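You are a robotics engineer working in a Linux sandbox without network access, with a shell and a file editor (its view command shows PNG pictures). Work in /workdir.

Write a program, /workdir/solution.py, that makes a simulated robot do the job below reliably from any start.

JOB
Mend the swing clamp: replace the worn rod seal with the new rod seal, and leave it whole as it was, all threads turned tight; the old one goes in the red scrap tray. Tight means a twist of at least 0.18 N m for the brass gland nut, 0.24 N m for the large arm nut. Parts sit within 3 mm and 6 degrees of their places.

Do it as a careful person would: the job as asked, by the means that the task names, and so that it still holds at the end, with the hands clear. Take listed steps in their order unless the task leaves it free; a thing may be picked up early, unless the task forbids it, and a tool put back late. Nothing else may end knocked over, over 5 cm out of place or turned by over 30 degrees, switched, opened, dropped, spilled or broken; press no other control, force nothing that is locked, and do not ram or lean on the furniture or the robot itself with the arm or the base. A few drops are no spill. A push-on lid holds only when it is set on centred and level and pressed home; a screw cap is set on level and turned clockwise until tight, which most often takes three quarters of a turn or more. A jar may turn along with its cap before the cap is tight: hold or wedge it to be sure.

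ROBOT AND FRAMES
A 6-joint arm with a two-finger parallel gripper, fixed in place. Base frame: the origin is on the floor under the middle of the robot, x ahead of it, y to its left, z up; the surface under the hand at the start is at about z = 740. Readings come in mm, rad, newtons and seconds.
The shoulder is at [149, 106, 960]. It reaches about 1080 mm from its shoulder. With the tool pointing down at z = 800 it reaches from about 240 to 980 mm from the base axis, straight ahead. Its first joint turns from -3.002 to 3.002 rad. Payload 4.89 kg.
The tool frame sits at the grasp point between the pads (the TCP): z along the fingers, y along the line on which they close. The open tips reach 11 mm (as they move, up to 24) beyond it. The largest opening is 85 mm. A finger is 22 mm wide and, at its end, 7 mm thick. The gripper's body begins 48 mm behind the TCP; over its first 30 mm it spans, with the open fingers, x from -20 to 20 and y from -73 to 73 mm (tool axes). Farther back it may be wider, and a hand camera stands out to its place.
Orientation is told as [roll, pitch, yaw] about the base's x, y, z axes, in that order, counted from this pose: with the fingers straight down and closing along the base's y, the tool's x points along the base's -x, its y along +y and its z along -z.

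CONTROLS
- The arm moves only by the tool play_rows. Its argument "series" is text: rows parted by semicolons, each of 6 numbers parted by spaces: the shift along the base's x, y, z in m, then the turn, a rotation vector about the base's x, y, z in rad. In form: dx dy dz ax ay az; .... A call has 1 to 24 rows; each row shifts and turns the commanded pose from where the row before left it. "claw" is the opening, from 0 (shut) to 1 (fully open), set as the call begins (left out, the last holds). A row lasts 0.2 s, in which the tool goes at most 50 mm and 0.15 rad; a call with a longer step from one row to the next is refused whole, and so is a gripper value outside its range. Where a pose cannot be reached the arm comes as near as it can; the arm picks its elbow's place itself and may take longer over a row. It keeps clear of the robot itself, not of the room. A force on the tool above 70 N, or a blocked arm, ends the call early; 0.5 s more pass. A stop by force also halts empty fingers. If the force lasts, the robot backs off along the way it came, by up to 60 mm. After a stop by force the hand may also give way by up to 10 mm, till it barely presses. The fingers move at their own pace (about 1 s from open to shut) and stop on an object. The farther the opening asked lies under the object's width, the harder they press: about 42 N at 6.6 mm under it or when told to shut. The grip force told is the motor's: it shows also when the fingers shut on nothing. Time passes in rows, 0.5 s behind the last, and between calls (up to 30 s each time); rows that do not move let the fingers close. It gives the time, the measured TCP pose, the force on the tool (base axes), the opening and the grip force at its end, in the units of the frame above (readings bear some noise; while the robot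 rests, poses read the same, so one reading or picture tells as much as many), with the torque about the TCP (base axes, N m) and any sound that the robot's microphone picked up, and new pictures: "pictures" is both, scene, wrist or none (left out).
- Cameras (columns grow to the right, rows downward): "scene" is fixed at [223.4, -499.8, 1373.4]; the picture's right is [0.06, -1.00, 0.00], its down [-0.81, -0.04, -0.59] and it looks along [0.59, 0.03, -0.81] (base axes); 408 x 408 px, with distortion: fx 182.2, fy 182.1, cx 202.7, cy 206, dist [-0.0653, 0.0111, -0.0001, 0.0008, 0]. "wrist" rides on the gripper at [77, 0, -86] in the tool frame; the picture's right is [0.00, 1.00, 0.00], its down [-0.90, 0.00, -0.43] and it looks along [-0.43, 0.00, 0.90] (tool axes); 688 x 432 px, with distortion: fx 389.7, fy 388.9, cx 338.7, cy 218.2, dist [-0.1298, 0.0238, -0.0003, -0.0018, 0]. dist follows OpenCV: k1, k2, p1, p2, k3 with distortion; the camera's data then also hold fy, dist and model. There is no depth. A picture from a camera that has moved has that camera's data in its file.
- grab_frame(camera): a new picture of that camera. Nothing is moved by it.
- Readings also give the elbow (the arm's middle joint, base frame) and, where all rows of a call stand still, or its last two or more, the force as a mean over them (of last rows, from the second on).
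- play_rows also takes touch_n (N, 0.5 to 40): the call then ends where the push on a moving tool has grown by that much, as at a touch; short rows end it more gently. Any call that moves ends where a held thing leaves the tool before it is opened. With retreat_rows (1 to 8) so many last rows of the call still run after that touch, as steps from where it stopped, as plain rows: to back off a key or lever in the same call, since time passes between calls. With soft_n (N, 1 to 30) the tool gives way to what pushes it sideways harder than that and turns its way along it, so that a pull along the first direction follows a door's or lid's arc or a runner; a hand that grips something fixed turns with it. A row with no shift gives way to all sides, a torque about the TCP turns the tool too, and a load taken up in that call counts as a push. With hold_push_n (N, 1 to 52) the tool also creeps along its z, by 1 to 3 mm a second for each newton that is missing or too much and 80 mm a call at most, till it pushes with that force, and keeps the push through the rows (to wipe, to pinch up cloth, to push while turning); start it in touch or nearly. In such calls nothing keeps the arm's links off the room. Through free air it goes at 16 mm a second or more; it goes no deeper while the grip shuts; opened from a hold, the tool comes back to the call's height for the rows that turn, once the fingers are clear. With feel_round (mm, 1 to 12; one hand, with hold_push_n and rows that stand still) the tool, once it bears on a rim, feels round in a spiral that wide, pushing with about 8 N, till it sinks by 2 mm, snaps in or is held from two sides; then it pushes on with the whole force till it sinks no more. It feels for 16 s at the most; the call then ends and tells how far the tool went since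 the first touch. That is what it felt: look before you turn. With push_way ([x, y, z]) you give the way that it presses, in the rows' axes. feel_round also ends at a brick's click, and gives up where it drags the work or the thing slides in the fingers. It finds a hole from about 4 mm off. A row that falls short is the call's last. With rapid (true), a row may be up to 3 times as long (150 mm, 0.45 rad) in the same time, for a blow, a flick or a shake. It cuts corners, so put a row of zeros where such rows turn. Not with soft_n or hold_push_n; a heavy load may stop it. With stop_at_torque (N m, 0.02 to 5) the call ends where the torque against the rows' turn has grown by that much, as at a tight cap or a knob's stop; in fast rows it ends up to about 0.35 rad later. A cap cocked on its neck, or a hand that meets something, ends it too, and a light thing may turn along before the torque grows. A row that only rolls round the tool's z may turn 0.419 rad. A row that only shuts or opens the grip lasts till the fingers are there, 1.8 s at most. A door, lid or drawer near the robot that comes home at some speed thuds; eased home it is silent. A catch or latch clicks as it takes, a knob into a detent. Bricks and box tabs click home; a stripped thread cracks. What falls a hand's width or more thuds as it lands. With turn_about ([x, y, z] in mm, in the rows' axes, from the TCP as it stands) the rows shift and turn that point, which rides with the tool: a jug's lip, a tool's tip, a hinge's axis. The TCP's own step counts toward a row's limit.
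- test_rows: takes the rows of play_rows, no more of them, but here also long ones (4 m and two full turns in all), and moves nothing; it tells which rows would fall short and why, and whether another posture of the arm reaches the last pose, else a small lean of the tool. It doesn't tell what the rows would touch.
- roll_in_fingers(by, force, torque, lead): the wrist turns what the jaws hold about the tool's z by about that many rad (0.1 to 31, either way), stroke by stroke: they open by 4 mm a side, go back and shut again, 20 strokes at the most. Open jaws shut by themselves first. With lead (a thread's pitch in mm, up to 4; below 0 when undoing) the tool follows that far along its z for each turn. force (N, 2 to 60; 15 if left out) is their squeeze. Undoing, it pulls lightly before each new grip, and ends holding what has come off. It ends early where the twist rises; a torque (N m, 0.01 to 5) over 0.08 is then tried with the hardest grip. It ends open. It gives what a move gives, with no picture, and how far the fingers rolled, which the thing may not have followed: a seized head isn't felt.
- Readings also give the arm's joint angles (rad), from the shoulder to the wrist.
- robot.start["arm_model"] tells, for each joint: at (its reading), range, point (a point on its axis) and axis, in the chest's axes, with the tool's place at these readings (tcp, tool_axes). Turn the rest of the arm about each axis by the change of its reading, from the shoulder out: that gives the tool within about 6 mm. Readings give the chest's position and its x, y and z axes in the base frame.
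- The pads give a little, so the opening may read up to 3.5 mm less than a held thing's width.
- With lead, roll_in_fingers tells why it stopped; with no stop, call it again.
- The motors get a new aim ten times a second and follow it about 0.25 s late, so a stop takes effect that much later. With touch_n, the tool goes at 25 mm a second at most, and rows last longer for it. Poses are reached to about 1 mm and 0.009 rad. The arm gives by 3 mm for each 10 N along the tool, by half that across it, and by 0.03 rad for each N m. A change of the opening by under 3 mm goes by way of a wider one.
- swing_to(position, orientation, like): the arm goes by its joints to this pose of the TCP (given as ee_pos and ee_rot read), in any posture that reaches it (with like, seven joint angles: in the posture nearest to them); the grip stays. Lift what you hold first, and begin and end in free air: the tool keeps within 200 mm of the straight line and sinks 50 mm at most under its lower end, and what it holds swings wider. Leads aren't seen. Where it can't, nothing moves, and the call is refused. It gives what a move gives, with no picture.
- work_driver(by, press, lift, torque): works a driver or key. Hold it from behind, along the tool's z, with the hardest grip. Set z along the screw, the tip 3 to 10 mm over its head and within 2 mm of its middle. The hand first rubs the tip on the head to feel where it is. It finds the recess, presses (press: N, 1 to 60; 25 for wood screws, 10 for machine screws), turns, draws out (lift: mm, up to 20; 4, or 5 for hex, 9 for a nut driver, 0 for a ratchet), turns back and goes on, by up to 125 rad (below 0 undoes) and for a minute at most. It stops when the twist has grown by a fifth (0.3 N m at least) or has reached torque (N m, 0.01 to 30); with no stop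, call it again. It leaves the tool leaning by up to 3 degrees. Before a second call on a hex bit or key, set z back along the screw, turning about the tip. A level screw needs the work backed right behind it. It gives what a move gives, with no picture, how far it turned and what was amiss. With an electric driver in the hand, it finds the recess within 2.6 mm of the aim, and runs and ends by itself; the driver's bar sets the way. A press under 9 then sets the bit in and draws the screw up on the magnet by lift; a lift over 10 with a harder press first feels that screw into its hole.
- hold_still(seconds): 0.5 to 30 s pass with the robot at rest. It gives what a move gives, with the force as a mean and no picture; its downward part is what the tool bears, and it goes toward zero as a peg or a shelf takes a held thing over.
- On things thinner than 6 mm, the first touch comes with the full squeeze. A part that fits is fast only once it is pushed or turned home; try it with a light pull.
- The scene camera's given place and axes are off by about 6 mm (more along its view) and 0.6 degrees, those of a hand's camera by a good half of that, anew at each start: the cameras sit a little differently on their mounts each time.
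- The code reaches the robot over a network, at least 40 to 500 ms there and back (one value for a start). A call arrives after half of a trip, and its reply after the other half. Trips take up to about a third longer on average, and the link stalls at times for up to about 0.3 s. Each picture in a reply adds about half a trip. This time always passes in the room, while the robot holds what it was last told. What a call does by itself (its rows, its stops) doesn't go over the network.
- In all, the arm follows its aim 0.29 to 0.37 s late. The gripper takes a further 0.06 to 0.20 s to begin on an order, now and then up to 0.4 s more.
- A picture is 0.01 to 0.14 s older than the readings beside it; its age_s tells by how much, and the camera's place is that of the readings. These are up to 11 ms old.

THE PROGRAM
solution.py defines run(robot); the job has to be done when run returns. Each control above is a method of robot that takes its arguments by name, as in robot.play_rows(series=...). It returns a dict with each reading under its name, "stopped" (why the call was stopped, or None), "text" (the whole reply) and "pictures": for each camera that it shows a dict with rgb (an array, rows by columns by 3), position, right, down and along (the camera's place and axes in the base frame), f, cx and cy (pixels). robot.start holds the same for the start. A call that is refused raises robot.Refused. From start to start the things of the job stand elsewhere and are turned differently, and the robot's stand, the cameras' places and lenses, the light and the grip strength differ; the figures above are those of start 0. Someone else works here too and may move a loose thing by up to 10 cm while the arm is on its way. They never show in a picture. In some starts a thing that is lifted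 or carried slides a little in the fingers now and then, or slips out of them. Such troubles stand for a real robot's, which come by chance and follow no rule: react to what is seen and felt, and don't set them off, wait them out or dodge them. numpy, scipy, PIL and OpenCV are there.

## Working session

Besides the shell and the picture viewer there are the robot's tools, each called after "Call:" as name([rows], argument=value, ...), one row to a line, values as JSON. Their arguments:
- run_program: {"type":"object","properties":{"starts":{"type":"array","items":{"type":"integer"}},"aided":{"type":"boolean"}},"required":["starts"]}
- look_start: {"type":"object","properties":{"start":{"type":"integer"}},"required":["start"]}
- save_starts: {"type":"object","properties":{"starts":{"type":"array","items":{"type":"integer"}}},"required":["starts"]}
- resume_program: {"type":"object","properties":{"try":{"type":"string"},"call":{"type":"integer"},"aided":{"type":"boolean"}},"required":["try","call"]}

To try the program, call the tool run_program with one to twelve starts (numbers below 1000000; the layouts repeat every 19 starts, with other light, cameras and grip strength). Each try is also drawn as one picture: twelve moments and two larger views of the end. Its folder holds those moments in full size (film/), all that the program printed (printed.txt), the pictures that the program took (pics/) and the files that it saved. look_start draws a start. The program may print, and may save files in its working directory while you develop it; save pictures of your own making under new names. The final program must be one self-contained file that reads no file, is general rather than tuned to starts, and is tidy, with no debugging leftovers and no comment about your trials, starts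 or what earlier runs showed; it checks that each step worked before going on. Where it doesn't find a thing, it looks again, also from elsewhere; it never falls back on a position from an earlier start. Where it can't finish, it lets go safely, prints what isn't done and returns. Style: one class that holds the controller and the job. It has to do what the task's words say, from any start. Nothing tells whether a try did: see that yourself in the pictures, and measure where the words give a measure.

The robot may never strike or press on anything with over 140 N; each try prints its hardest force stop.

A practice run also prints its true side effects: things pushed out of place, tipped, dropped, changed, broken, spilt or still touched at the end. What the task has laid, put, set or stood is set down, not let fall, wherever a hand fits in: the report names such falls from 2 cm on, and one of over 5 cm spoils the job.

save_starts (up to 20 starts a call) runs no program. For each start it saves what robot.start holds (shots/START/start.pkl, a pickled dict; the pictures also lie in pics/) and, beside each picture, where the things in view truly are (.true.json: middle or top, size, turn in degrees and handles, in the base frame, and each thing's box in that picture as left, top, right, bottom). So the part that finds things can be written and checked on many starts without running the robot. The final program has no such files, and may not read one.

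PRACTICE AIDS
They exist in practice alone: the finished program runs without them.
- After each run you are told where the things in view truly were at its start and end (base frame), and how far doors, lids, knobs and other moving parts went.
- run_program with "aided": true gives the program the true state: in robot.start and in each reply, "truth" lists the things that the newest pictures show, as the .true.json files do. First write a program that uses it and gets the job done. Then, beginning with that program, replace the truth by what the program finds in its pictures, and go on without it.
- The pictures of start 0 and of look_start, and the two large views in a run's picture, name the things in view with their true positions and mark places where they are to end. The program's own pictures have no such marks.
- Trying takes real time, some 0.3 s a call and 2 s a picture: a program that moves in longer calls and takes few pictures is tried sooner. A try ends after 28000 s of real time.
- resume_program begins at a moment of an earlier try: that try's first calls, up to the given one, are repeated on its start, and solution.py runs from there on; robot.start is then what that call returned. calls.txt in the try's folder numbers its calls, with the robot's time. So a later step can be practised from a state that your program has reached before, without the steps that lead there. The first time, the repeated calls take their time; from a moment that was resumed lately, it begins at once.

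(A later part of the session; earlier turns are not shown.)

```bash
cd /workdir; ls; ls dev; wc -l dev/main.py; sed -n 1,330p dev/main.py
```

```text
dev
pics
runs
shots
solution.py
start0
base.py
cal.pkl
col.py
collect.py
crop.py
e1.py
e10.py
e11.py
e12.py
e13.py
e14.py
e2.py
e3.py
e4.py
e5.py
e6.py
e7.py
e8.py
e9.py
foot.py
geo.py
geofit.py
geofit2.py
geofit3.py
kin.py
main.py
main_v1.py
main_v2.py
main_v3.py
main_v4.py
margins.py
mont.py
mv.py
off.py
off0.npy
refit.py
rehold.py
respot.py
rz.py
show.py
showfit.py
showhold.py
t1.py
t2.py
t3.py
tones.py
tt.py
tune.py
wrap.py
wrap_drop.py
1218 dev/main.py
"""Mends the swing clamp: takes it apart, swaps the rod seal and builds it up again.

Lengths are in mm, angles in rad, and poses are 4 x 4 matrices. The hand frame sits at the
grasp point, with z pointing away from the fingertips and the camera on its -x side. The
clamp frame sits on the table under the rod, with the clamp arm pointing along its -x.
"""
from itertools import product
from types import SimpleNamespace

import cv2
import numpy as np
from numpy.linalg import inv, norm
from scipy.spatial.transform import Rotation

QUARTER = np.pi / 2
TURN = 2 * np.pi


# ---------------------------------------------------------------------------- geometry

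def frame(position=(0, 0, 0), yaw=0.0, pitch=0.0, roll=0.0):
    pose = np.eye(4)
    pose[:3, :3] = Rotation.from_euler('xyz', [roll, pitch, yaw]).as_matrix()
    pose[:3, 3] = position
    return pose


def angles(pose):
    """Roll, pitch and yaw of a pose."""
    return Rotation.from_matrix(pose[:3, :3]).as_euler('xyz')


def raised(pose, height):
    return frame((0, 0, height)) @ pose


def swung(pose, pivot, rotation):
    """The pose turned about a point by a rotation vector."""
    turn = np.eye(4)
    turn[:3, :3] = Rotation.from_rotvec(rotation).as_matrix()
    return frame(pivot) @ turn @ frame(-np.asarray(pivot)) @ pose


def nudged(pose, axes, steps):
    """The pose moved by shifts and rotation vectors (..., 6) that are given in these axes."""
    steps = np.asarray(steps, float)
    turns = Rotation.from_rotvec(steps[..., 3:] @ axes.T).as_matrix()
    poses = np.broadcast_to(pose, steps.shape[:-1] + (4, 4)).copy()
    poses[..., :3, :3] = turns @ pose[:3, :3]
    poses[..., :3, 3] += steps[..., :3] @ axes.T
    return poses


def difference(goal, start):
    """Shift and rotation vector, in base axes, that lead from one pose to another."""
    turn = Rotation.from_matrix(goal[:3, :3] @ start[:3, :3].T).as_rotvec()
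    return np.r_[goal[:3, 3] - start[:3, 3], turn]


def between(start, goal, step, turn):
    """Poses from start to goal; the yaw never wraps, so the wrist keeps within its range."""
    ends = [np.r_[pose[:3, 3], angles(pose)[::-1]] for pose in (start, goal)]
    span = ends[1] - ends[0]
    count = max(1, int(np.ceil(max(norm(span[:3]) / step, np.abs(span[3:]).sum() / turn))))
    return [frame(at[:3], *at[3:]) for at in np.linspace(*ends, count + 1)[1:]]


def place(pose, points):
    """Points taken from the frame of a pose, or of each in a stack of poses, to its parent."""
    if pose.ndim == 2:
        return np.asarray(points, float) @ pose[:3, :3].T + pose[:3, 3]
    return points @ pose[:, :3, :3].transpose(0, 2, 1) + pose[:, None, :3, 3]


def plan_distance(solid, x, y):
    """Signed distance from the rounded rectangle that is the ground plan of a solid."""
    middle_x, middle_y, half_x, half_y, corner = solid[:5]
    out_x = np.abs(x - middle_x) - half_x + corner
    out_y = np.abs(y - middle_y) - half_y + corner
    outside = np.hypot(np.maximum(out_x, 0), np.maximum(out_y, 0))
    return outside + np.minimum(np.maximum(out_x, out_y), 0) - corner


def solid_distance(solid, points):
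    height = np.maximum(points[..., 2] - solid[6], solid[5] - points[..., 2])
    sideways = plan_distance(solid, points[..., 0], points[..., 1])
    return np.hypot(np.maximum(sideways, 0), np.maximum(height, 0))


def is_hidden(points, eye, solids):
    """Which points lie behind one of the solids as seen from the eye."""
    hidden = np.zeros(len(points), bool)
    rays = eye - points
    for solid in solids:
        levels = (np.array([solid[5] + 0.3, solid[6] - 1.2]) - points[:, 2:]) / rays[:, 2:]
        enter, leave = np.maximum(levels.min(1), 0), np.minimum(levels.max(1), 1)
        along = np.linspace(enter, leave, 16)
        depth = plan_distance(solid, points[:, 0] + along * rays[:, 0],
                              points[:, 1] + along * rays[:, 1])
        hidden |= (leave > enter) & (depth.min(0) < -0.6)
    return hidden


def drum(x, y, radius, bottom, top):
    """A round solid. A solid is (x, y, half x, half y, corner radius, bottom, top)."""
    return x, y, radius, radius, radius, bottom, top


def ring(x, y, radius, z, count=32):
    """A round edge: rows of a point and its tangent."""
    around = np.arange(count) * TURN / count
    cos, sin, ones = np.cos(around), np.sin(around), np.ones(count)
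    return np.c_[x + radius * cos, y + radius * sin, z * ones, -sin, cos, 0 * ones]


def border(x, y, half_x, half_y, corner, z, step=4.0):
    """The straight edges of a rounded rectangle: rows of a point and its tangent."""
    def ticks(half):
        return np.linspace(-half, half, int(2 * half / step) + 2)
    rows = [(x + at, y + side * half_y, z, 1, 0, 0)
            for side in (-1, 1) for at in ticks(half_x - corner)]
    rows += [(x + side * half_x, y + at, z, 0, 1, 0)
             for side in (-1, 1) for at in ticks(half_y - corner)]
    return np.array(rows, float)


def flanks(solid, eye, count=6):
    """The two upright outlines of a drum as seen from the eye."""
    x, y, radius, _, _, bottom, top = solid
    towards = np.arctan2(eye[1] - y, eye[0] - x)
    aside = np.arccos(min(1.0, radius / np.hypot(eye[0] - x, eye[1] - y)))
    return np.array([(x + radius * np.cos(angle), y + radius * np.sin(angle), z, 0, 0, 1)
                     for angle in (towards - aside, towards + aside)
                     for z in np.linspace(bottom + 2, top - 2, count)])


def shape(solids, edges=(), drums=()):
    """Solids hide and obstruct; edges and the flanks of the drums are looked for in pictures."""
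    return SimpleNamespace(solids=list(solids), drums=list(drums),
                           edges=np.vstack([np.zeros((0, 6)), *edges]))


def stance(form, tilt):
    """How a round shape that is tipped by this angle touches the ground below its middle."""
    lowest = min(z * np.cos(tilt) - solid[2] * abs(np.sin(tilt))
                 for solid in form.solids for z in solid[5:])
    return frame((-form.solids[0][6] / 2 * np.sin(tilt), 0, -lowest), pitch=tilt)


def tilt_of(pose):
    return np.arccos(np.clip(pose[2, 2], -1, 1))


def patches_of(colour, x, half_x, half_y, z):
    """Weighted colour patches that respond to a blot of this size with nothing like it around.

    A patch is (colour, weight, x, y, half x, half y, z).
    """
    near, far = (half_x + 6) * (half_y + 6), (half_x + 16) * (half_y + 16)
    return [(colour, 1.0, x, 0, 0.9 * half_x, 0.9 * half_y, z),
            (colour, near / (far - near), x, 0, half_x + 6, half_y + 6, z),
            (colour, -far / (far - near), x, 0, half_x + 16, half_y + 16, z)]


# ---------------------------------------------------------------------------- the things

STUD_Y = 46.0
POST = drum(-72, 0, 6, 14, 108)
BODY = shape(
    [(-22.7, 0, 72, 74.5, 2, 0, 10), drum(0, 0, 30, 10, 54), (0, 0, 24.5, 59.5, 12, 54, 66),
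     (40, 0, 14, 22, 0, 20, 36), POST, drum(-72, 0, 11, 108, 120), drum(0, 0, 10, 66, 127),
     (0, 0, 6, 6, 1, 127, 141), drum(0, 0, 5, 141, 154),
     drum(0, STUD_Y, 4, 66, 93.5), drum(0, -STUD_Y, 4, 66, 93.5)],
    [border(-22.7, 0, 71.9, 74.5, 5, 9.7), border(-43, 0, 6.1, 35.1, 2, 10)], [POST])
SEAL = shape(
    [drum(0, 0, 18, 0, 18)],
    [ring(0, 0, 18, z, 40) for z in (3.2, 5.1, 12.8, 14.7)]
    + [ring(0, 0, 17, 18, 48), ring(0, 0, 11.05, 18, 40)], [drum(0, 0, 18, 0, 18)])
PLATE = shape(
    [(0, 0, 25, 60, 12, 0, 18)],
    [border(0, 0, 24.7, 59.7, 15, 17.7), border(0, 0, 24.7, 59.7, 15, 0.5, 8),
     ring(0, 0, 11.1, 18), ring(0, STUD_Y, 5, 18, 20), ring(0, -STUD_Y, 5, 18, 20)])
ARM = shape(
    [(-35, 0, 50, 15, 8, 0, 16)],
    [border(-35, 0, 49.7, 14.7, 9, 15.6), border(-35, 0, 49.7, 14.7, 9, 0.5, 8),
     border(0, 0, 6.8, 6.8, 1.5, 16, 1.5)])
GLAND_NUT = shape(
    [drum(0, 0, 11.8, 5, 18), drum(0, 0, 7, 0, 5)],
    [ring(0, 0, 10.8, 18), ring(0, 0, 11.5, 5.2), ring(0, 0, 4.7, 18, 24),
     ring(0, 0, 7, 0, 24), ring(0, 0, 4.7, 0, 24)], [drum(0, 0, 11.65, 4, 18)])
ARM_NUT = shape(
    [drum(0, 0, 15.8, 5, 20), drum(0, 0, 10, 0, 5)],
    [ring(0, 0, 14.75, 20), ring(0, 0, 15.5, 5.2), ring(0, 0, 5.62, 20, 24),
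     ring(0, 0, 10, 0, 24), ring(0, 0, 5.62, 0, 24)], [drum(0, 0, 15.7, 4, 20)])
TRAY = shape([(side * 49, 0, 2, 65, 0, 0, 30) for side in (-1, 1)]
             + [(0, side * 64, 50, 2, 0, 0, 30) for side in (-1, 1)])
TRAY_FLOOR = 4.0
TRAY_PATCHES = patches_of('red', 0, 50, 65, 20)
CLAMP_PATCHES = patches_of('yellow', -35, 50, 15, 140) + [
    ('dark', 0.3, 0, 0, 10, 10, 160), ('wood', 0.4, -125, 0, 15, 70, 0),
    ('grey', 0.3, -65, 50, 22, 18, 10), ('grey', 0.3, -65, -50, 22, 18, 10)]

TABLE_GUESS = 740.0     # the table's height until it has been measured
TRANSIT = 202.0         # the grasp point travels this high over the table, clear of the clamp
YAW_RANGE = (-2.8, 2.1)
PITCH_RANGE = (-0.55, 0.8)
TIPPED = 0.5            # a part that leans by more than this does not stand upright
THREAD_TURNS = 6.0
SNUG = 0.12             # the twist, in N m, at which a nut has met its seat
MAP_CELL, MAP_HALF = 4.0, 440.0
EDGE_CONTRAST = 0.015
ATTEMPTS = 5


class ClampMender:
    """The controller of arm, gripper and cameras, and the job that is done with them."""

    def __init__(self, robot):
        self.robot = robot
        self.state = robot.start
        self.aim = self.hand
        self.setbacks = (RuntimeError, robot.Refused)
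        self.nominal_mount = inv(self.hand) @ self.given_camera(robot.start['pictures']['wrist'])
        self.mount = self.nominal_mount
        self.table = TABLE_GUESS
        self.clamp = self.tray = self.held = self.in_hand = None
        self.free = np.zeros((int(2 * MAP_HALF / MAP_CELL) + 1,) * 2, np.uint8)

        sideways = (-QUARTER, QUARTER)
        nut_holds = [frame((0, 0, 27), yaw) for yaw in sideways]
        seal_holds = [frame(yaw=yaw) @ frame((-7, 0, 33.6), pitch=-np.pi / 6) for yaw in sideways]
        self.arm_nut = self.part(
            'large arm nut', ARM_NUT, 'dark', (0, 0, 143), [frame((0, 0, 27), -0.3)],
            width=(28, 33.5), opening=45, hover=30, tilts=(0.87, QUARTER, np.pi),
            lead=1.5, stroke=3 * QUARTER, twist=0.24)
        self.gland_nuts = [self.part(
            'brass gland nut', GLAND_NUT, 'brass', (0, side * STUD_Y, 84), nut_holds,
            width=(20.5, 25.5), opening=34, hover=23, tilts=(1.01, QUARTER, np.pi),
            lead=1.25, stroke=QUARTER, twist=0.18) for side in (1, -1)]
        self.arm = self.part(
            'clamp arm', ARM, 'yellow', (0, 0, 127),
            [frame((-35, 0, 25), yaw) for yaw in (0, np.pi)], width=(28, 32.5), opening=46,
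            hover=48, round=False, rest=frame((0, 0, 1.3), pitch=0.104))
        self.plate = self.part(
            'gland plate', PLATE, 'steel', (0, 0, 66),
            [frame(yaw=yaw) @ frame((-35, 0, 23.5)) for yaw in sideways],
            width=(47.5, 52.5), opening=62, hover=102, round=False)
        self.worn_seal, self.new_seal = [self.part(
            name, SEAL, colour, (0, 0, 60), seal_holds,
            width=(32, 38), opening=46, hover=106, tilts=(QUARTER,))
            for name, colour in (('worn rod seal', 'brown'), ('new rod seal', 'green'))]
        self.stack = [self.plate, *self.gland_nuts, self.arm, self.arm_nut]
        self.parts = [self.worn_seal, self.new_seal, *self.stack]

    @staticmethod
    def part(name, form, colour, seat, holds, **details):
        """A part of the clamp.

        seat: its place in the clamp frame; holds: hand poses, in its frame, that fit in there;
        width: what the grip may read on it; hover: how far above its seat it is free;
        rest: how it lies on the table; tilts: at which a round part may lie after a fall;
        lead, stroke and twist: for nuts only.
        """
        x, _, half_x, half_y, _, _, top = form.solids[0]
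        known = dict(name=name, shape=form, colour=colour, seat=frame(seat), holds=holds,
                     patches=patches_of(colour, x, half_x, half_y, top / 2),
                     round=True, rest=frame(), lead=None, pose=None, fallen=False)
        return SimpleNamespace(**{**known, **details})

    # ------------------------------------------------------------------------ moving

    @property
    def hand(self):
        return frame(self.state['ee_pos'], *self.state['ee_rot'][::-1])

    @property
    def width(self):
        return self.state['grip_width']

    @property
    def pull(self):
        """The downward force on the tool."""
        return -self.state.get('mean force', self.state['wrist_force'])[2]

    def series(self, poses):
        rows = [difference(goal, start) for start, goal in zip([self.aim, *poses], poses)]
        return '; '.join(' '.join(f'{value:.7f}' for value in np.r_[row[:3] / 1000, row[3:]])
                         for row in rows)

    def follow(self, poses, opening=None, **options):
        """Plays one row for each pose. Tells whether the hand got to the last without a stop."""
        if opening is not None:
            options['claw'] = min(1.0, opening / 85)
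        for first in range(0, len(poses), 24):
            start, some = self.aim, poses[first:first + 24]
            self.state = self.robot.play_rows(series=self.series(some), **options)
            self.aim = some[-1]
            stopped = self.state['stopped']
            if stopped and 'touch_n' in options:
                way = difference(self.aim, start)[:3]
                short = difference(self.hand, self.aim)[:3] @ way / max(way @ way, 1e-9)
                self.aim = frame(way * short) @ self.aim
            elif stopped or 'hold_push_n' in options:
                self.aim = self.hand
            if self.held and self.width < self.held.width[0] - 4:
                lost, self.held = self.held, None
                lost.pose, lost.fallen = self.hand @ self.in_hand, True
                raise RuntimeError(f'the {lost.name} slipped out of the fingers')
            if stopped:
                return False
        return True

    def move(self, goal, step=40.0, rest=0, **options):
        return self.follow(between(self.aim, goal, step, 0.14) + [goal] * rest, **options)

    def feel_to(self, goal, force=4.0, step=4.0):
        """Moves slowly until the goal or a touch. Returns how far above the goal it ended."""
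        self.move(goal, step, touch_n=force)
        return self.hand[2, 3] - goal[2, 3]

    def settle(self):
        """Takes out what is left between the aim and the measured pose."""
        goal = self.aim
        for _ in range(2):
            error = difference(goal, self.hand)
            if norm(error[:3]) < 1.4 and norm(error[3:]) < 0.012:
                return
            self.aim = self.hand
            if not self.move(goal, rest=2):
                raise RuntimeError('the hand is blocked')
```

```bash
cd /workdir; sed -n 330,760p dev/main.py
```

```text
                raise RuntimeError('the hand is blocked')

    def outward(self, pose):
        """The level direction from the robot to a pose."""
        way = (pose[:3, 3] - self.robot.start['arm_model']['point'][0]) * [1, 1, 0]
        return way / norm(way)

    def can_reach(self, pose):
        if not YAW_RANGE[0] <= angles(pose)[2] <= YAW_RANGE[1]:
            return False
        beyond = frame(3 * self.outward(pose)) @ pose
        reply = self.robot.test_rows(series=self.series(between(self.aim, beyond, 500, 1.0)))
        return 'would fall short' not in reply

    def within_reach(self, pose, pivot=None):
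        """The pose, leaned towards the robot about the pivot as far as its reach asks for."""
        pivot = pose[:3, 3] if pivot is None else pivot
        for lean in (0.0, 0.12, 0.25, 0.4, 0.55):
            leaned = swung(pose, pivot, lean * np.cross(self.outward(pose), [0, 0, 1]))
            if self.can_reach(leaned):
                return leaned
        raise RuntimeError('a place is out of reach')

    def overhead(self, pose):
        """The way point at travelling height over a pose; none if it is high enough itself."""
        missing = self.table + TRANSIT - pose[2, 3]
        return [self.within_reach(raised(pose, missing))] if missing > 12 else []

    def travel(self, goal, opening=None):
        """Goes up, across and down to a goal in free air."""
        way = [goal]
        if norm(difference(goal, self.aim)[[0, 1, 3, 4, 5]] * [1, 1, 60, 60, 60]) > 12:
            way = self.overhead(self.aim) + self.overhead(goal) + way
        for point in way:
            last = point is goal
            if not self.move(point, 25 if last else 40, rest=2 * last, opening=opening):
                raise RuntimeError('the hand was stopped on its way')
        self.settle()

    def spin(self, axis, angle, lead=0.0, step=0.13):
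        """Poses that screw the hand about the upright axis through a point."""
        turns = np.linspace(0, angle, int(np.ceil(abs(angle) / step)) + 1)[1:]
        return [raised(swung(self.aim, axis, (0, 0, turn)), lead * turn / TURN) for turn in turns]

    def grip(self, part):
        self.follow([self.aim], opening=0)
        if not part.width[0] <= self.width <= part.width[1]:
            self.follow([self.aim], opening=part.opening)
            raise RuntimeError(f'the fingers did not close on the {part.name}')

    def take(self, part):
        """Notes that the part, which is gripped, goes with the hand from now on."""
        self.held, self.in_hand, part.pose = part, inv(self.hand) @ part.pose, None
        self.in_hand[1, 3] = 0.0

    def release(self):
        part, self.held = self.held, None
        part.pose = self.hand @ self.in_hand
        self.follow([self.aim], opening=part.opening)

    def lift(self, height):
        """Draws the hand straight up, giving way where what it holds binds."""
        top = self.aim[2, 3] + height
        for _ in range(4):
            if self.move(raised(self.aim, top - self.aim[2, 3]), 5, touch_n=15):
                return
            self.aim = self.hand
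        raise RuntimeError('the hand cannot be drawn up')

    # ------------------------------------------------------------------------ pictures

    @staticmethod
    def given_camera(picture):
        axes = np.array([picture['right'], picture['down'], picture['along']]).T
        pose = frame(picture['position'])
        pose[:3, :3] = Rotation.from_matrix(axes).as_matrix()
        return pose

    @staticmethod
    def colour_masks(rgb):
        """Colour classes, judged against the wood of the table so that a cast cancels out."""
        level = np.log(cv2.GaussianBlur(rgb.astype(np.float32), (0, 0), 0.9) + 6)
        tones = np.dstack([np.diff(level, axis=2), level[..., 1]])
        woody = (np.abs(tones[..., 0] + 0.21) < 0.14) & (np.abs(tones[..., 1] + 0.36) < 0.2)
        woody &= tones[..., 2] > 4
        wood = np.median(tones[woody], axis=0) if woody.sum() > 500 else [-0.2, -0.35, 4.9]
        green, blue, light = np.moveaxis(tones - wood, 2, 0)
        grey = (blue > 0.16) & (np.abs(green - 0.19) < 0.16)
        masks = dict(
            wood=(np.abs(green) < 0.1) & (np.abs(blue) < 0.14) & (light > -1.1),
            grey=grey, steel=grey & (light > -0.85), dark=(blue > 0.12) & (light < -0.55),
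            yellow=(blue < -0.7) & (np.abs(green) < 0.3), green=green > 0.36,
            red=(green < -0.25) & (green - blue < -0.45),
            brass=(blue < -0.18) & (np.abs(green) < 0.3),
            brown=(green < -0.07) & (np.abs(blue) < 0.15) & (np.abs(light + 0.75) < 0.65))
        return {name: mask.astype(np.float32) for name, mask in masks.items()}

    def read(self, picture, hand=None):
        """A picture prepared for searching. The hand's camera rides on its calibrated mount."""
        rgb = np.asarray(picture['rgb'])
        view = SimpleNamespace(
            hand=hand, camera=self.given_camera(picture) if hand is None else hand @ self.mount,
            focus=np.array([picture['f'], picture.get('fy', picture['f'])]),
            middle=np.array([picture['cx'], picture['cy']]), dist=picture.get('dist', [0] * 5),
            shade=cv2.GaussianBlur(np.sqrt(rgb.astype(np.float32) / 255), (0, 0), 0.6),
            colours=self.colour_masks(rgb), clear=np.zeros(rgb.shape[:2], np.float32))
        view.clear[4:-4, 4:-4] = 1
        if hand is not None:
            self.blank(view, view.clear, self.finger_solids(self.width), hand)
            for mask in view.colours.values():
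                mask *= view.clear
        return view

    def look(self):
        """Takes a picture with the hand's camera and notes where the table is free."""
        self.follow([self.aim], pictures='wrist')
        picture = self.state['pictures']['wrist']
        hand = self.given_camera(picture) @ inv(self.nominal_mount)
        hand[:3, 3] = self.state['ee_pos']
        view = self.read(picture, hand)
        if self.clamp is not None:
            self.update_map(view)
        return view

    def look_at(self, target, distance, yaw=0.0, lean=0.0):
        """Looks at a point from travelling height or above, over the fingertips."""
        pose = frame(yaw=np.clip((yaw + np.pi) % TURN - np.pi, -2.6, 1.9), pitch=-lean)
        ray = pose[:3, :3] @ [np.sin(0.27), 0, -np.cos(0.27)]
        pose[:3, 3] = target - distance * ray - pose[:3, :3] @ self.mount[:3, 3]
        pose = self.within_reach(pose, target)
        self.travel(raised(pose, max(0.0, self.table + TRANSIT - pose[2, 3])), opening=85)
        return self.look()

    @staticmethod
    def project(view, points, camera=None):
        camera = view.camera if camera is None else camera
        local = (points - camera[:3, 3]) @ camera[:3, :3]
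        depth = np.maximum(local[..., 2], 1.0)
        x, y = np.clip(local[..., 0] / depth, -2, 2), np.clip(local[..., 1] / depth, -2, 2)
        k1, k2, p1, p2, k3 = view.dist
        square = x * x + y * y
        gain = 1 + square * (k1 + square * (k2 + square * k3))
        bent = np.stack([x * gain + 2 * p1 * x * y + p2 * (square + 2 * x * x),
                         y * gain + 2 * p2 * x * y + p1 * (square + 2 * y * y)], axis=-1)
        return view.middle + view.focus * bent

    @staticmethod
    def sample(image, pixels, method=cv2.INTER_LINEAR):
        grid = pixels.reshape(-1, pixels.shape[-2], 2).astype(np.float32)
        return cv2.remap(image, grid, None, method).reshape(pixels.shape[:-1] + image.shape[2:])

    @staticmethod
    def fingertip(opening):
        """How far the tips reach beyond the grasp point."""
        return np.interp(opening, [24, 36, 50, 65, 85], [24, 23.1, 20.8, 17.5, 11])

    def finger_solids(self, opening):
        tip, gap = -self.fingertip(opening), opening / 2
        return [solid for side in (-1, 1) for solid in (
            (0, side * (gap + 4.5), 11.5, 4.5, 0, tip - 0.5, tip + 38),
            (0, side * (gap + 13), 14, 7, 0, tip + 16, tip + 38),
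            (0, side * (gap + 40), 20, 37, 0, tip + 36, 48))]

    def blank(self, view, image, solids, pose, margin=0.0):
        """Sets to zero what the solids cover in an image."""
        for x, y, half_x, half_y, _, bottom, top in solids:
            corners = np.array(list(product((-1, 0, 1), repeat=3))) * (
                np.array([half_x, half_y, (top - bottom) / 2]) + margin)
            pixels = self.project(view, place(pose, corners + [x, y, (top + bottom) / 2]))
            cv2.fillConvexPoly(image, cv2.convexHull(np.round(pixels).astype(np.int32)), 0)

    def things(self, but=None):
        """Shape and pose of all that is known to stand on the table."""
        known = [(BODY, self.clamp), (TRAY, self.tray)]
        known += [(part.shape, part.pose) for part in self.parts if part is not but]
        return [(form, pose) for form, pose in known if pose is not None]

    def colour_peaks(self, view, patches, centre, radius, cell, yaws, count):
        """The best matches of colour patches on the table: (score, pose), best first."""
        ticks = np.arange(-radius, radius + cell, cell)
        grid = np.stack(np.meshgrid(ticks, ticks, [0.0], indexing='ij'), axis=-1)[:, :, 0]
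        peaks = []
        for yaw in yaws:
            origin, score = frame((*centre[:2], self.table), yaw), 0
            for colour, weight, x, y, half_x, half_y, z in patches:
                pixels = self.project(view, place(origin, grid + [x, y, z]))
                size = [2 * int(half / cell) + 1 for half in (half_y, half_x)]
                score = score + weight * cv2.blur(self.sample(view.colours[colour], pixels), size)
            for _ in range(count):
                best = np.unravel_index(np.argmax(score), score.shape)
                peaks.append((score[best], origin @ frame(grid[best])))
                score[norm(grid - grid[best], axis=2) < 20] = -np.inf
        kept = []
        for score, pose in sorted(peaks, key=lambda peak: -peak[0]):
            if all(norm(pose[:2, 3] - other[:2, 3]) > 20 for _, other in kept):
                kept.append((score, pose))
        return kept[:count]

    def visible_edges(self, view, form, pose, others):
        """The edge points of a shape that show, with their pixels and normals in the picture."""
        eye = view.camera[:3, 3]
        edges = np.vstack([form.edges] + [flanks(solid, place(inv(pose), eye))
                                          for solid in form.drums])
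        points = place(pose, edges[:, :3])
        pixels = self.project(view, points)
        along = self.project(view, place(pose, edges[:, :3] + 0.1 * edges[:, 3:])) - pixels
        normals = along[:, ::-1] * [-1, 1] / np.maximum(norm(along, axis=1, keepdims=True), 1e-9)
        shown = self.sample(view.clear, pixels) > 0.99
        for other, at in [(form, pose), *others]:
            shown &= ~is_hidden(place(inv(at), points), place(inv(at), eye), other.solids)
        return edges[shown, :3], pixels[shown], normals[shown]

    def scan(self, view, form, pose, others, axes, ranges):
        """Of the poses on a grid around this one, the one whose edges have most contrast."""
        points, _, normals = self.visible_edges(view, form, pose, others)
        if len(points) < 10:
            return pose
        soft = cv2.GaussianBlur(view.shade, (0, 0), 1.0)
        poses = nudged(pose, axes, list(product(*ranges)))
        pixels = self.project(view, place(poses, points))
        contrast = norm(self.sample(soft, pixels + normals) - self.sample(soft, pixels - normals),
                        axis=2)
        return poses[np.argmax(np.sqrt(contrast).mean(axis=1))]

    def nearest_edges(self, view, pixels, normals, reach):
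        """Along each normal, the offset of the best edge within reach, and its contrast."""
        offsets = np.arange(-reach - 1, reach + 1.01, 0.5)
        line = pixels[:, None] + offsets[:, None] * normals[:, None]
        aside = (normals[:, ::-1] * [-1, 1])[:, None]
        profile = np.mean([self.sample(view.shade, line + shift * aside, cv2.INTER_CUBIC)
                           for shift in (-1, 0, 1)], axis=0)
        slope = norm(profile[:, 2:] - profile[:, :-2], axis=2)
        before, here, after = slope[:, :-2], slope[:, 1:-1], slope[:, 2:]
        peaks = here * (here >= before) * (here >= after)
        best = np.arange(len(pixels)), np.argmax(peaks * np.exp(-(offsets[2:-2] / reach) ** 2), 1)
        fine = 0.25 * (before - after) / np.minimum(before - 2 * here + after, -1e-6)
        return offsets[2:-2][best[1]] + np.clip(fine[best], -0.5, 0.5), peaks[best]

    def fit(self, views, form, pose, others, axes, spread, reaches=(3, 2.5, 2, 2)):
        """Fits the edges of a shape to pictures.

        spread says how far the pose may shift and turn in the given axes; six more values let
        the camera move on its mount. Returns the pose, the share of edge points that were
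        found in place, and the change of the mount.
        """
        spread = np.r_[spread, np.zeros(12 - len(spread))]
        free, values, quality = np.flatnonzero(spread), np.zeros(12), 0.0
        cameras = [view.camera for view in views]

        def unpack(scaled):
            steps = scaled * spread
            return nudged(pose, axes, steps[:6]), nudged(np.eye(4), np.eye(3), steps[6:])

        def misfit(scaled):
            at, change = unpack(scaled)
            return np.concatenate([
                ((self.project(view, place(at, points), camera @ change) - found) * normals).sum(1)
                for view, camera, points, found, normals in matches])

        for reach in reaches:
            at, change = unpack(values)
            matches, shown = [], 0
            for view, camera in zip(views, cameras):
                view.camera = camera @ change
                points, pixels, normals = self.visible_edges(view, form, at, others)
                if len(points):
                    offsets, contrast = self.nearest_edges(view, pixels, normals, reach)
                    good, shown = contrast > EDGE_CONTRAST, shown + len(points)
                    found = pixels + offsets[:, None] * normals
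                    matches.append((view, camera, points[good], found[good], normals[good]))
            if sum(len(match[2]) for match in matches) < 15:
                return pose, 0.0, np.eye(4)
            error = left = misfit(values)
            slopes = np.array([(misfit(values + 0.01 * np.eye(12)[index]) - error) / 0.01
                               for index in free]).T
            for _ in range(12):
                weighted = slopes.T / (1 + (left / max(0.4, reach / 5)) ** 2)
                step = -np.linalg.solve(weighted @ slopes + np.eye(len(free)),
                                        weighted @ error + values[free])
                left = error + slopes @ step
            values[free] += step
            quality = np.sum(np.abs(left) < 1.0) / max(shown, 40)
        at, change = unpack(values)
        return at, quality, change

    # ------------------------------------------------------------------------ finding things

    def find_clamp(self):
        """Finds the clamp, and calibrates the hand's camera on it from several sides."""
        solids, edges, drums = list(BODY.solids), [BODY.edges], list(BODY.drums)
        for part in self.stack:
            x, y, z = part.seat[:3, 3]
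            offset = np.array([x, y, 0, 0, 0, z, z])
            solids += [solid + offset for solid in part.shape.solids]
            drums += [solid + offset for solid in part.shape.drums]
            edges.append(part.shape.edges + [x, y, z, 0, 0, 0])
        whole = shape(solids, edges, drums)
        yaws = np.arange(0, TURN, TURN / 36)
        scene = self.read(self.robot.start['pictures']['scene'])
        places = [pose[:2, 3] for _, pose in
                  self.colour_peaks(scene, CLAMP_PATCHES, (700, 0), 750, 6.0, yaws, 3)]
        places += list(product((750, 500), (0, -350, 350)))
        for x, y in places:
            try:
                view = self.look_at(np.array([x, y, self.table + 60]), 420)
            except RuntimeError:
                continue
            score, pose = self.colour_peaks(view, CLAMP_PATCHES, (x, y), 360, 3.0, yaws, 1)[0]
            if score > 1.2 and self.calibrate(whole, view, pose):
                for part in (self.worn_seal, *self.stack):
                    part.pose = self.clamp @ part.seat
                return
        raise RuntimeError('the clamp was not found')

    def calibrate(self, whole, view, pose):
        shifts = np.arange(-9, 9.1, 1.5)
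        pose = self.scan(view, whole, pose, [], np.eye(3), [
            shifts, shifts, (-10, 0, 10), [0], [0], np.arange(-0.12, 0.13, 0.03)])
        pose, quality, _ = self.fit([view], whole, pose, [], np.eye(3), (5, 5, 10, 0, 0, 0.05))
        if quality < 0.4:
            return False
        views = []
        for yaw, lean in ((0, 0.55), (-1.2, 0.3), (-2.3, 0), (0, 0), (1.0, 0.45), (1.8, 0)):
            views.append(self.look_at(place(pose, (-20, 0, 65)), 260, angles(pose)[2] + yaw, lean))
        pose, quality, change = self.fit(
            views, whole, pose, [], np.eye(3), (5, 5, 8, 0, 0, 0.03, 4, 4, 7, 0.01, 0.01, 0.01),
            reaches=(14, 12, 10, 8, 6, 5, 4, 3, 3, 2.5, 2, 2))
        if quality < 0.5:
            return False
        self.clamp, self.table, self.mount = pose, pose[2, 3], self.mount @ change
        return True

    def survey(self):
        """Yields wide views of the table around the clamp."""
        ahead = self.outward(self.clamp)
        heading = np.arctan2(ahead[1], ahead[0]) / 4
        for x, y, yaw in ((-110, 0, 0), (-50, 150, -QUARTER), (-50, -150, QUARTER),
                          (-120, 230, 0), (-120, -230, 0), (90, 0, 0)):
            target = place(frame(self.clamp[:3, 3], heading), (x, y, 0))
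            yield self.look_at(target, 410, heading + yaw)

    def update_map(self, view):
        """Marks the cells of the table that this view shows as bare wood or as taken."""
        known = view.clear.copy()
        self.blank(view, known, BODY.solids[1:], self.clamp, 3)
        if self.held:
            self.blank(view, known, self.held.shape.solids, view.hand @ self.in_hand, 7)
        ticks = np.arange(len(self.free)) * MAP_CELL - MAP_HALF
        cells = np.stack(np.meshgrid(ticks, ticks, [0.0], indexing='ij'), axis=-1)[:, :, 0]
        cells += self.clamp[:3, 3]
        pixels = self.project(view, cells)
        rays = view.camera[:3, 3] - cells
        seen = (self.sample(known, pixels) > 0.99) & (norm(rays, axis=2) < 1.5 * rays[..., 2])
        wood = cv2.medianBlur(view.colours['wood'], 3)
        self.free[seen] = self.sample(wood, pixels)[seen] > 0.5

    def room(self, points):
        """How far the points are, in plan, from table that is not known to be bare."""
        distance = cv2.distanceTransform(self.free, cv2.DIST_L2, 5) * MAP_CELL
        cells = (points[..., :2] - self.clamp[:2, 3] + MAP_HALF) / MAP_CELL
        return self.sample(distance, cells[..., ::-1])

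    def spot_tray(self, view, centre, radius):
        score, pose = self.colour_peaks(view, TRAY_PATCHES, centre, radius, 3.0,
                                        np.arange(-QUARTER, QUARTER, np.pi / 24), 1)[0]
        if score > 0.7:
            self.tray = pose
        return score > 0.7

    def colour_share(self, view, colour, points, pose, others):
        """Of these edge points at a pose, the share of those in sight that have the colour."""
        _, pixels, _ = self.visible_edges(view, shape([], [points]), pose, others)
        return self.sample(view.colours[colour], pixels).mean() if len(pixels) else 0.0

    def shows_colour(self, view, part, pose, others):
        x, _, half_x, half_y, _, _, top = part.shape.solids[0]
        face = ring(x, 0, 0.76 * min(half_x, half_y), top if tilt_of(pose) < TIPPED else top / 2)
        return self.colour_share(view, part.colour, face, pose, others)

    def match_lying(self, views, part, pose, spread):
        """Fits a part that lies within the spread of this pose. Returns quality and pose."""
        view, others, shifts = views[0], self.things(but=part), np.linspace(-spread, spread, 15)
        swivel = spread / 60 if not part.round else spread / 25 * (abs(pose[2, 2]) < 0.9)
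        pose = self.scan(view, part.shape, pose, others, np.eye(3), [
            shifts, shifts, [0], [0], [0], np.unique(np.linspace(-swivel, swivel, 9))])
        pose, quality, _ = self.fit(views, part.shape, pose, others, np.eye(3),
                                    (3, 3, 0.2 + part.fallen, 0, 0, 0.05 if swivel else 0))
        if place(pose, part.shape.edges[:, :3])[:, 2].min() < self.table + 7:
            x, _, half_x, half_y, _, _, top = part.shape.solids[0]
            ground = frame((*place(pose, (x, 0, top / 2))[:2], self.table),
                           0 if part.round else angles(pose)[2])
            around = border(0, 0, half_x + 8, half_y + 8, 6, 0)
            wood = self.colour_share(view, 'wood', around, ground, [(part.shape, pose), *others])
            quality *= min(1.0, 0.2 + wood + 0.3 * part.fallen)
        return quality * min(1.0, 0.6 + 0.5 * self.shows_colour(view, part, pose, others)), pose

    def ways_to_lie(self, view, part, peak):
        """The poses that a part may have whose colour shows at this place on the table.

        One that has fallen may lie on something higher along the line of sight, or tipped over.
        """
        places, rests = [peak], [part.rest]
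        x, _, _, _, _, _, top = part.shape.solids[0]
        if not part.round:
            rests.append(frame((2 * x, 0, 0), np.pi) @ part.rest)
        elif part.fallen:
            rests += [frame(yaw=yaw) @ stance(part.shape, tilt) for tilt in part.tilts
                      for yaw in np.arange(12 if tilt < np.pi else 1) * TURN / 12]
        ray = view.camera[:3, 3] - place(peak, (x, 0, top / 2))
        for form, pose in self.things(but=part) if part.fallen else []:
            for solid in form.solids:
                shift = ray * (pose[2, 3] + solid[6] - self.table) / ray[2]
                middle = place(inv(pose) @ frame(shift) @ peak, (x, 0, 0))
                if min(solid[2:4]) > 12 and plan_distance(solid, *middle[:2]) < 0:
                    places.append(frame(shift) @ peak)
        return [at @ rest for at in places for rest in rests]

    def spot(self, views, part, centre, radius):
        """Looks in views of one place for a loose part; of two alike, for the nearer."""
        yaws = [0] if part.round else np.arange(0, np.pi, np.pi / 18)
        twins = [other.pose for other in self.parts
                 if other is not part and other.name == part.name and other.pose is not None]
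        found = []
        for score, peak in self.colour_peaks(views[0], part.patches, centre, radius, 2.0, yaws, 4):
            for guess in self.ways_to_lie(views[0], part, peak) if score > 0.25 else []:
                quality, pose = self.match_lying(views, part, guess, 7)
                rank = quality - norm(pose[:2, 3] - centre[:2]) / 600 * part.round
                if part.pose is not None and not part.round:
                    rank += 0.02 * pose[:3, 0] @ part.pose[:3, 0]
                if quality > 0.52 and all(norm((pose - twin)[:2, 3]) > 15 for twin in twins):
                    found.append((rank, pose))
```

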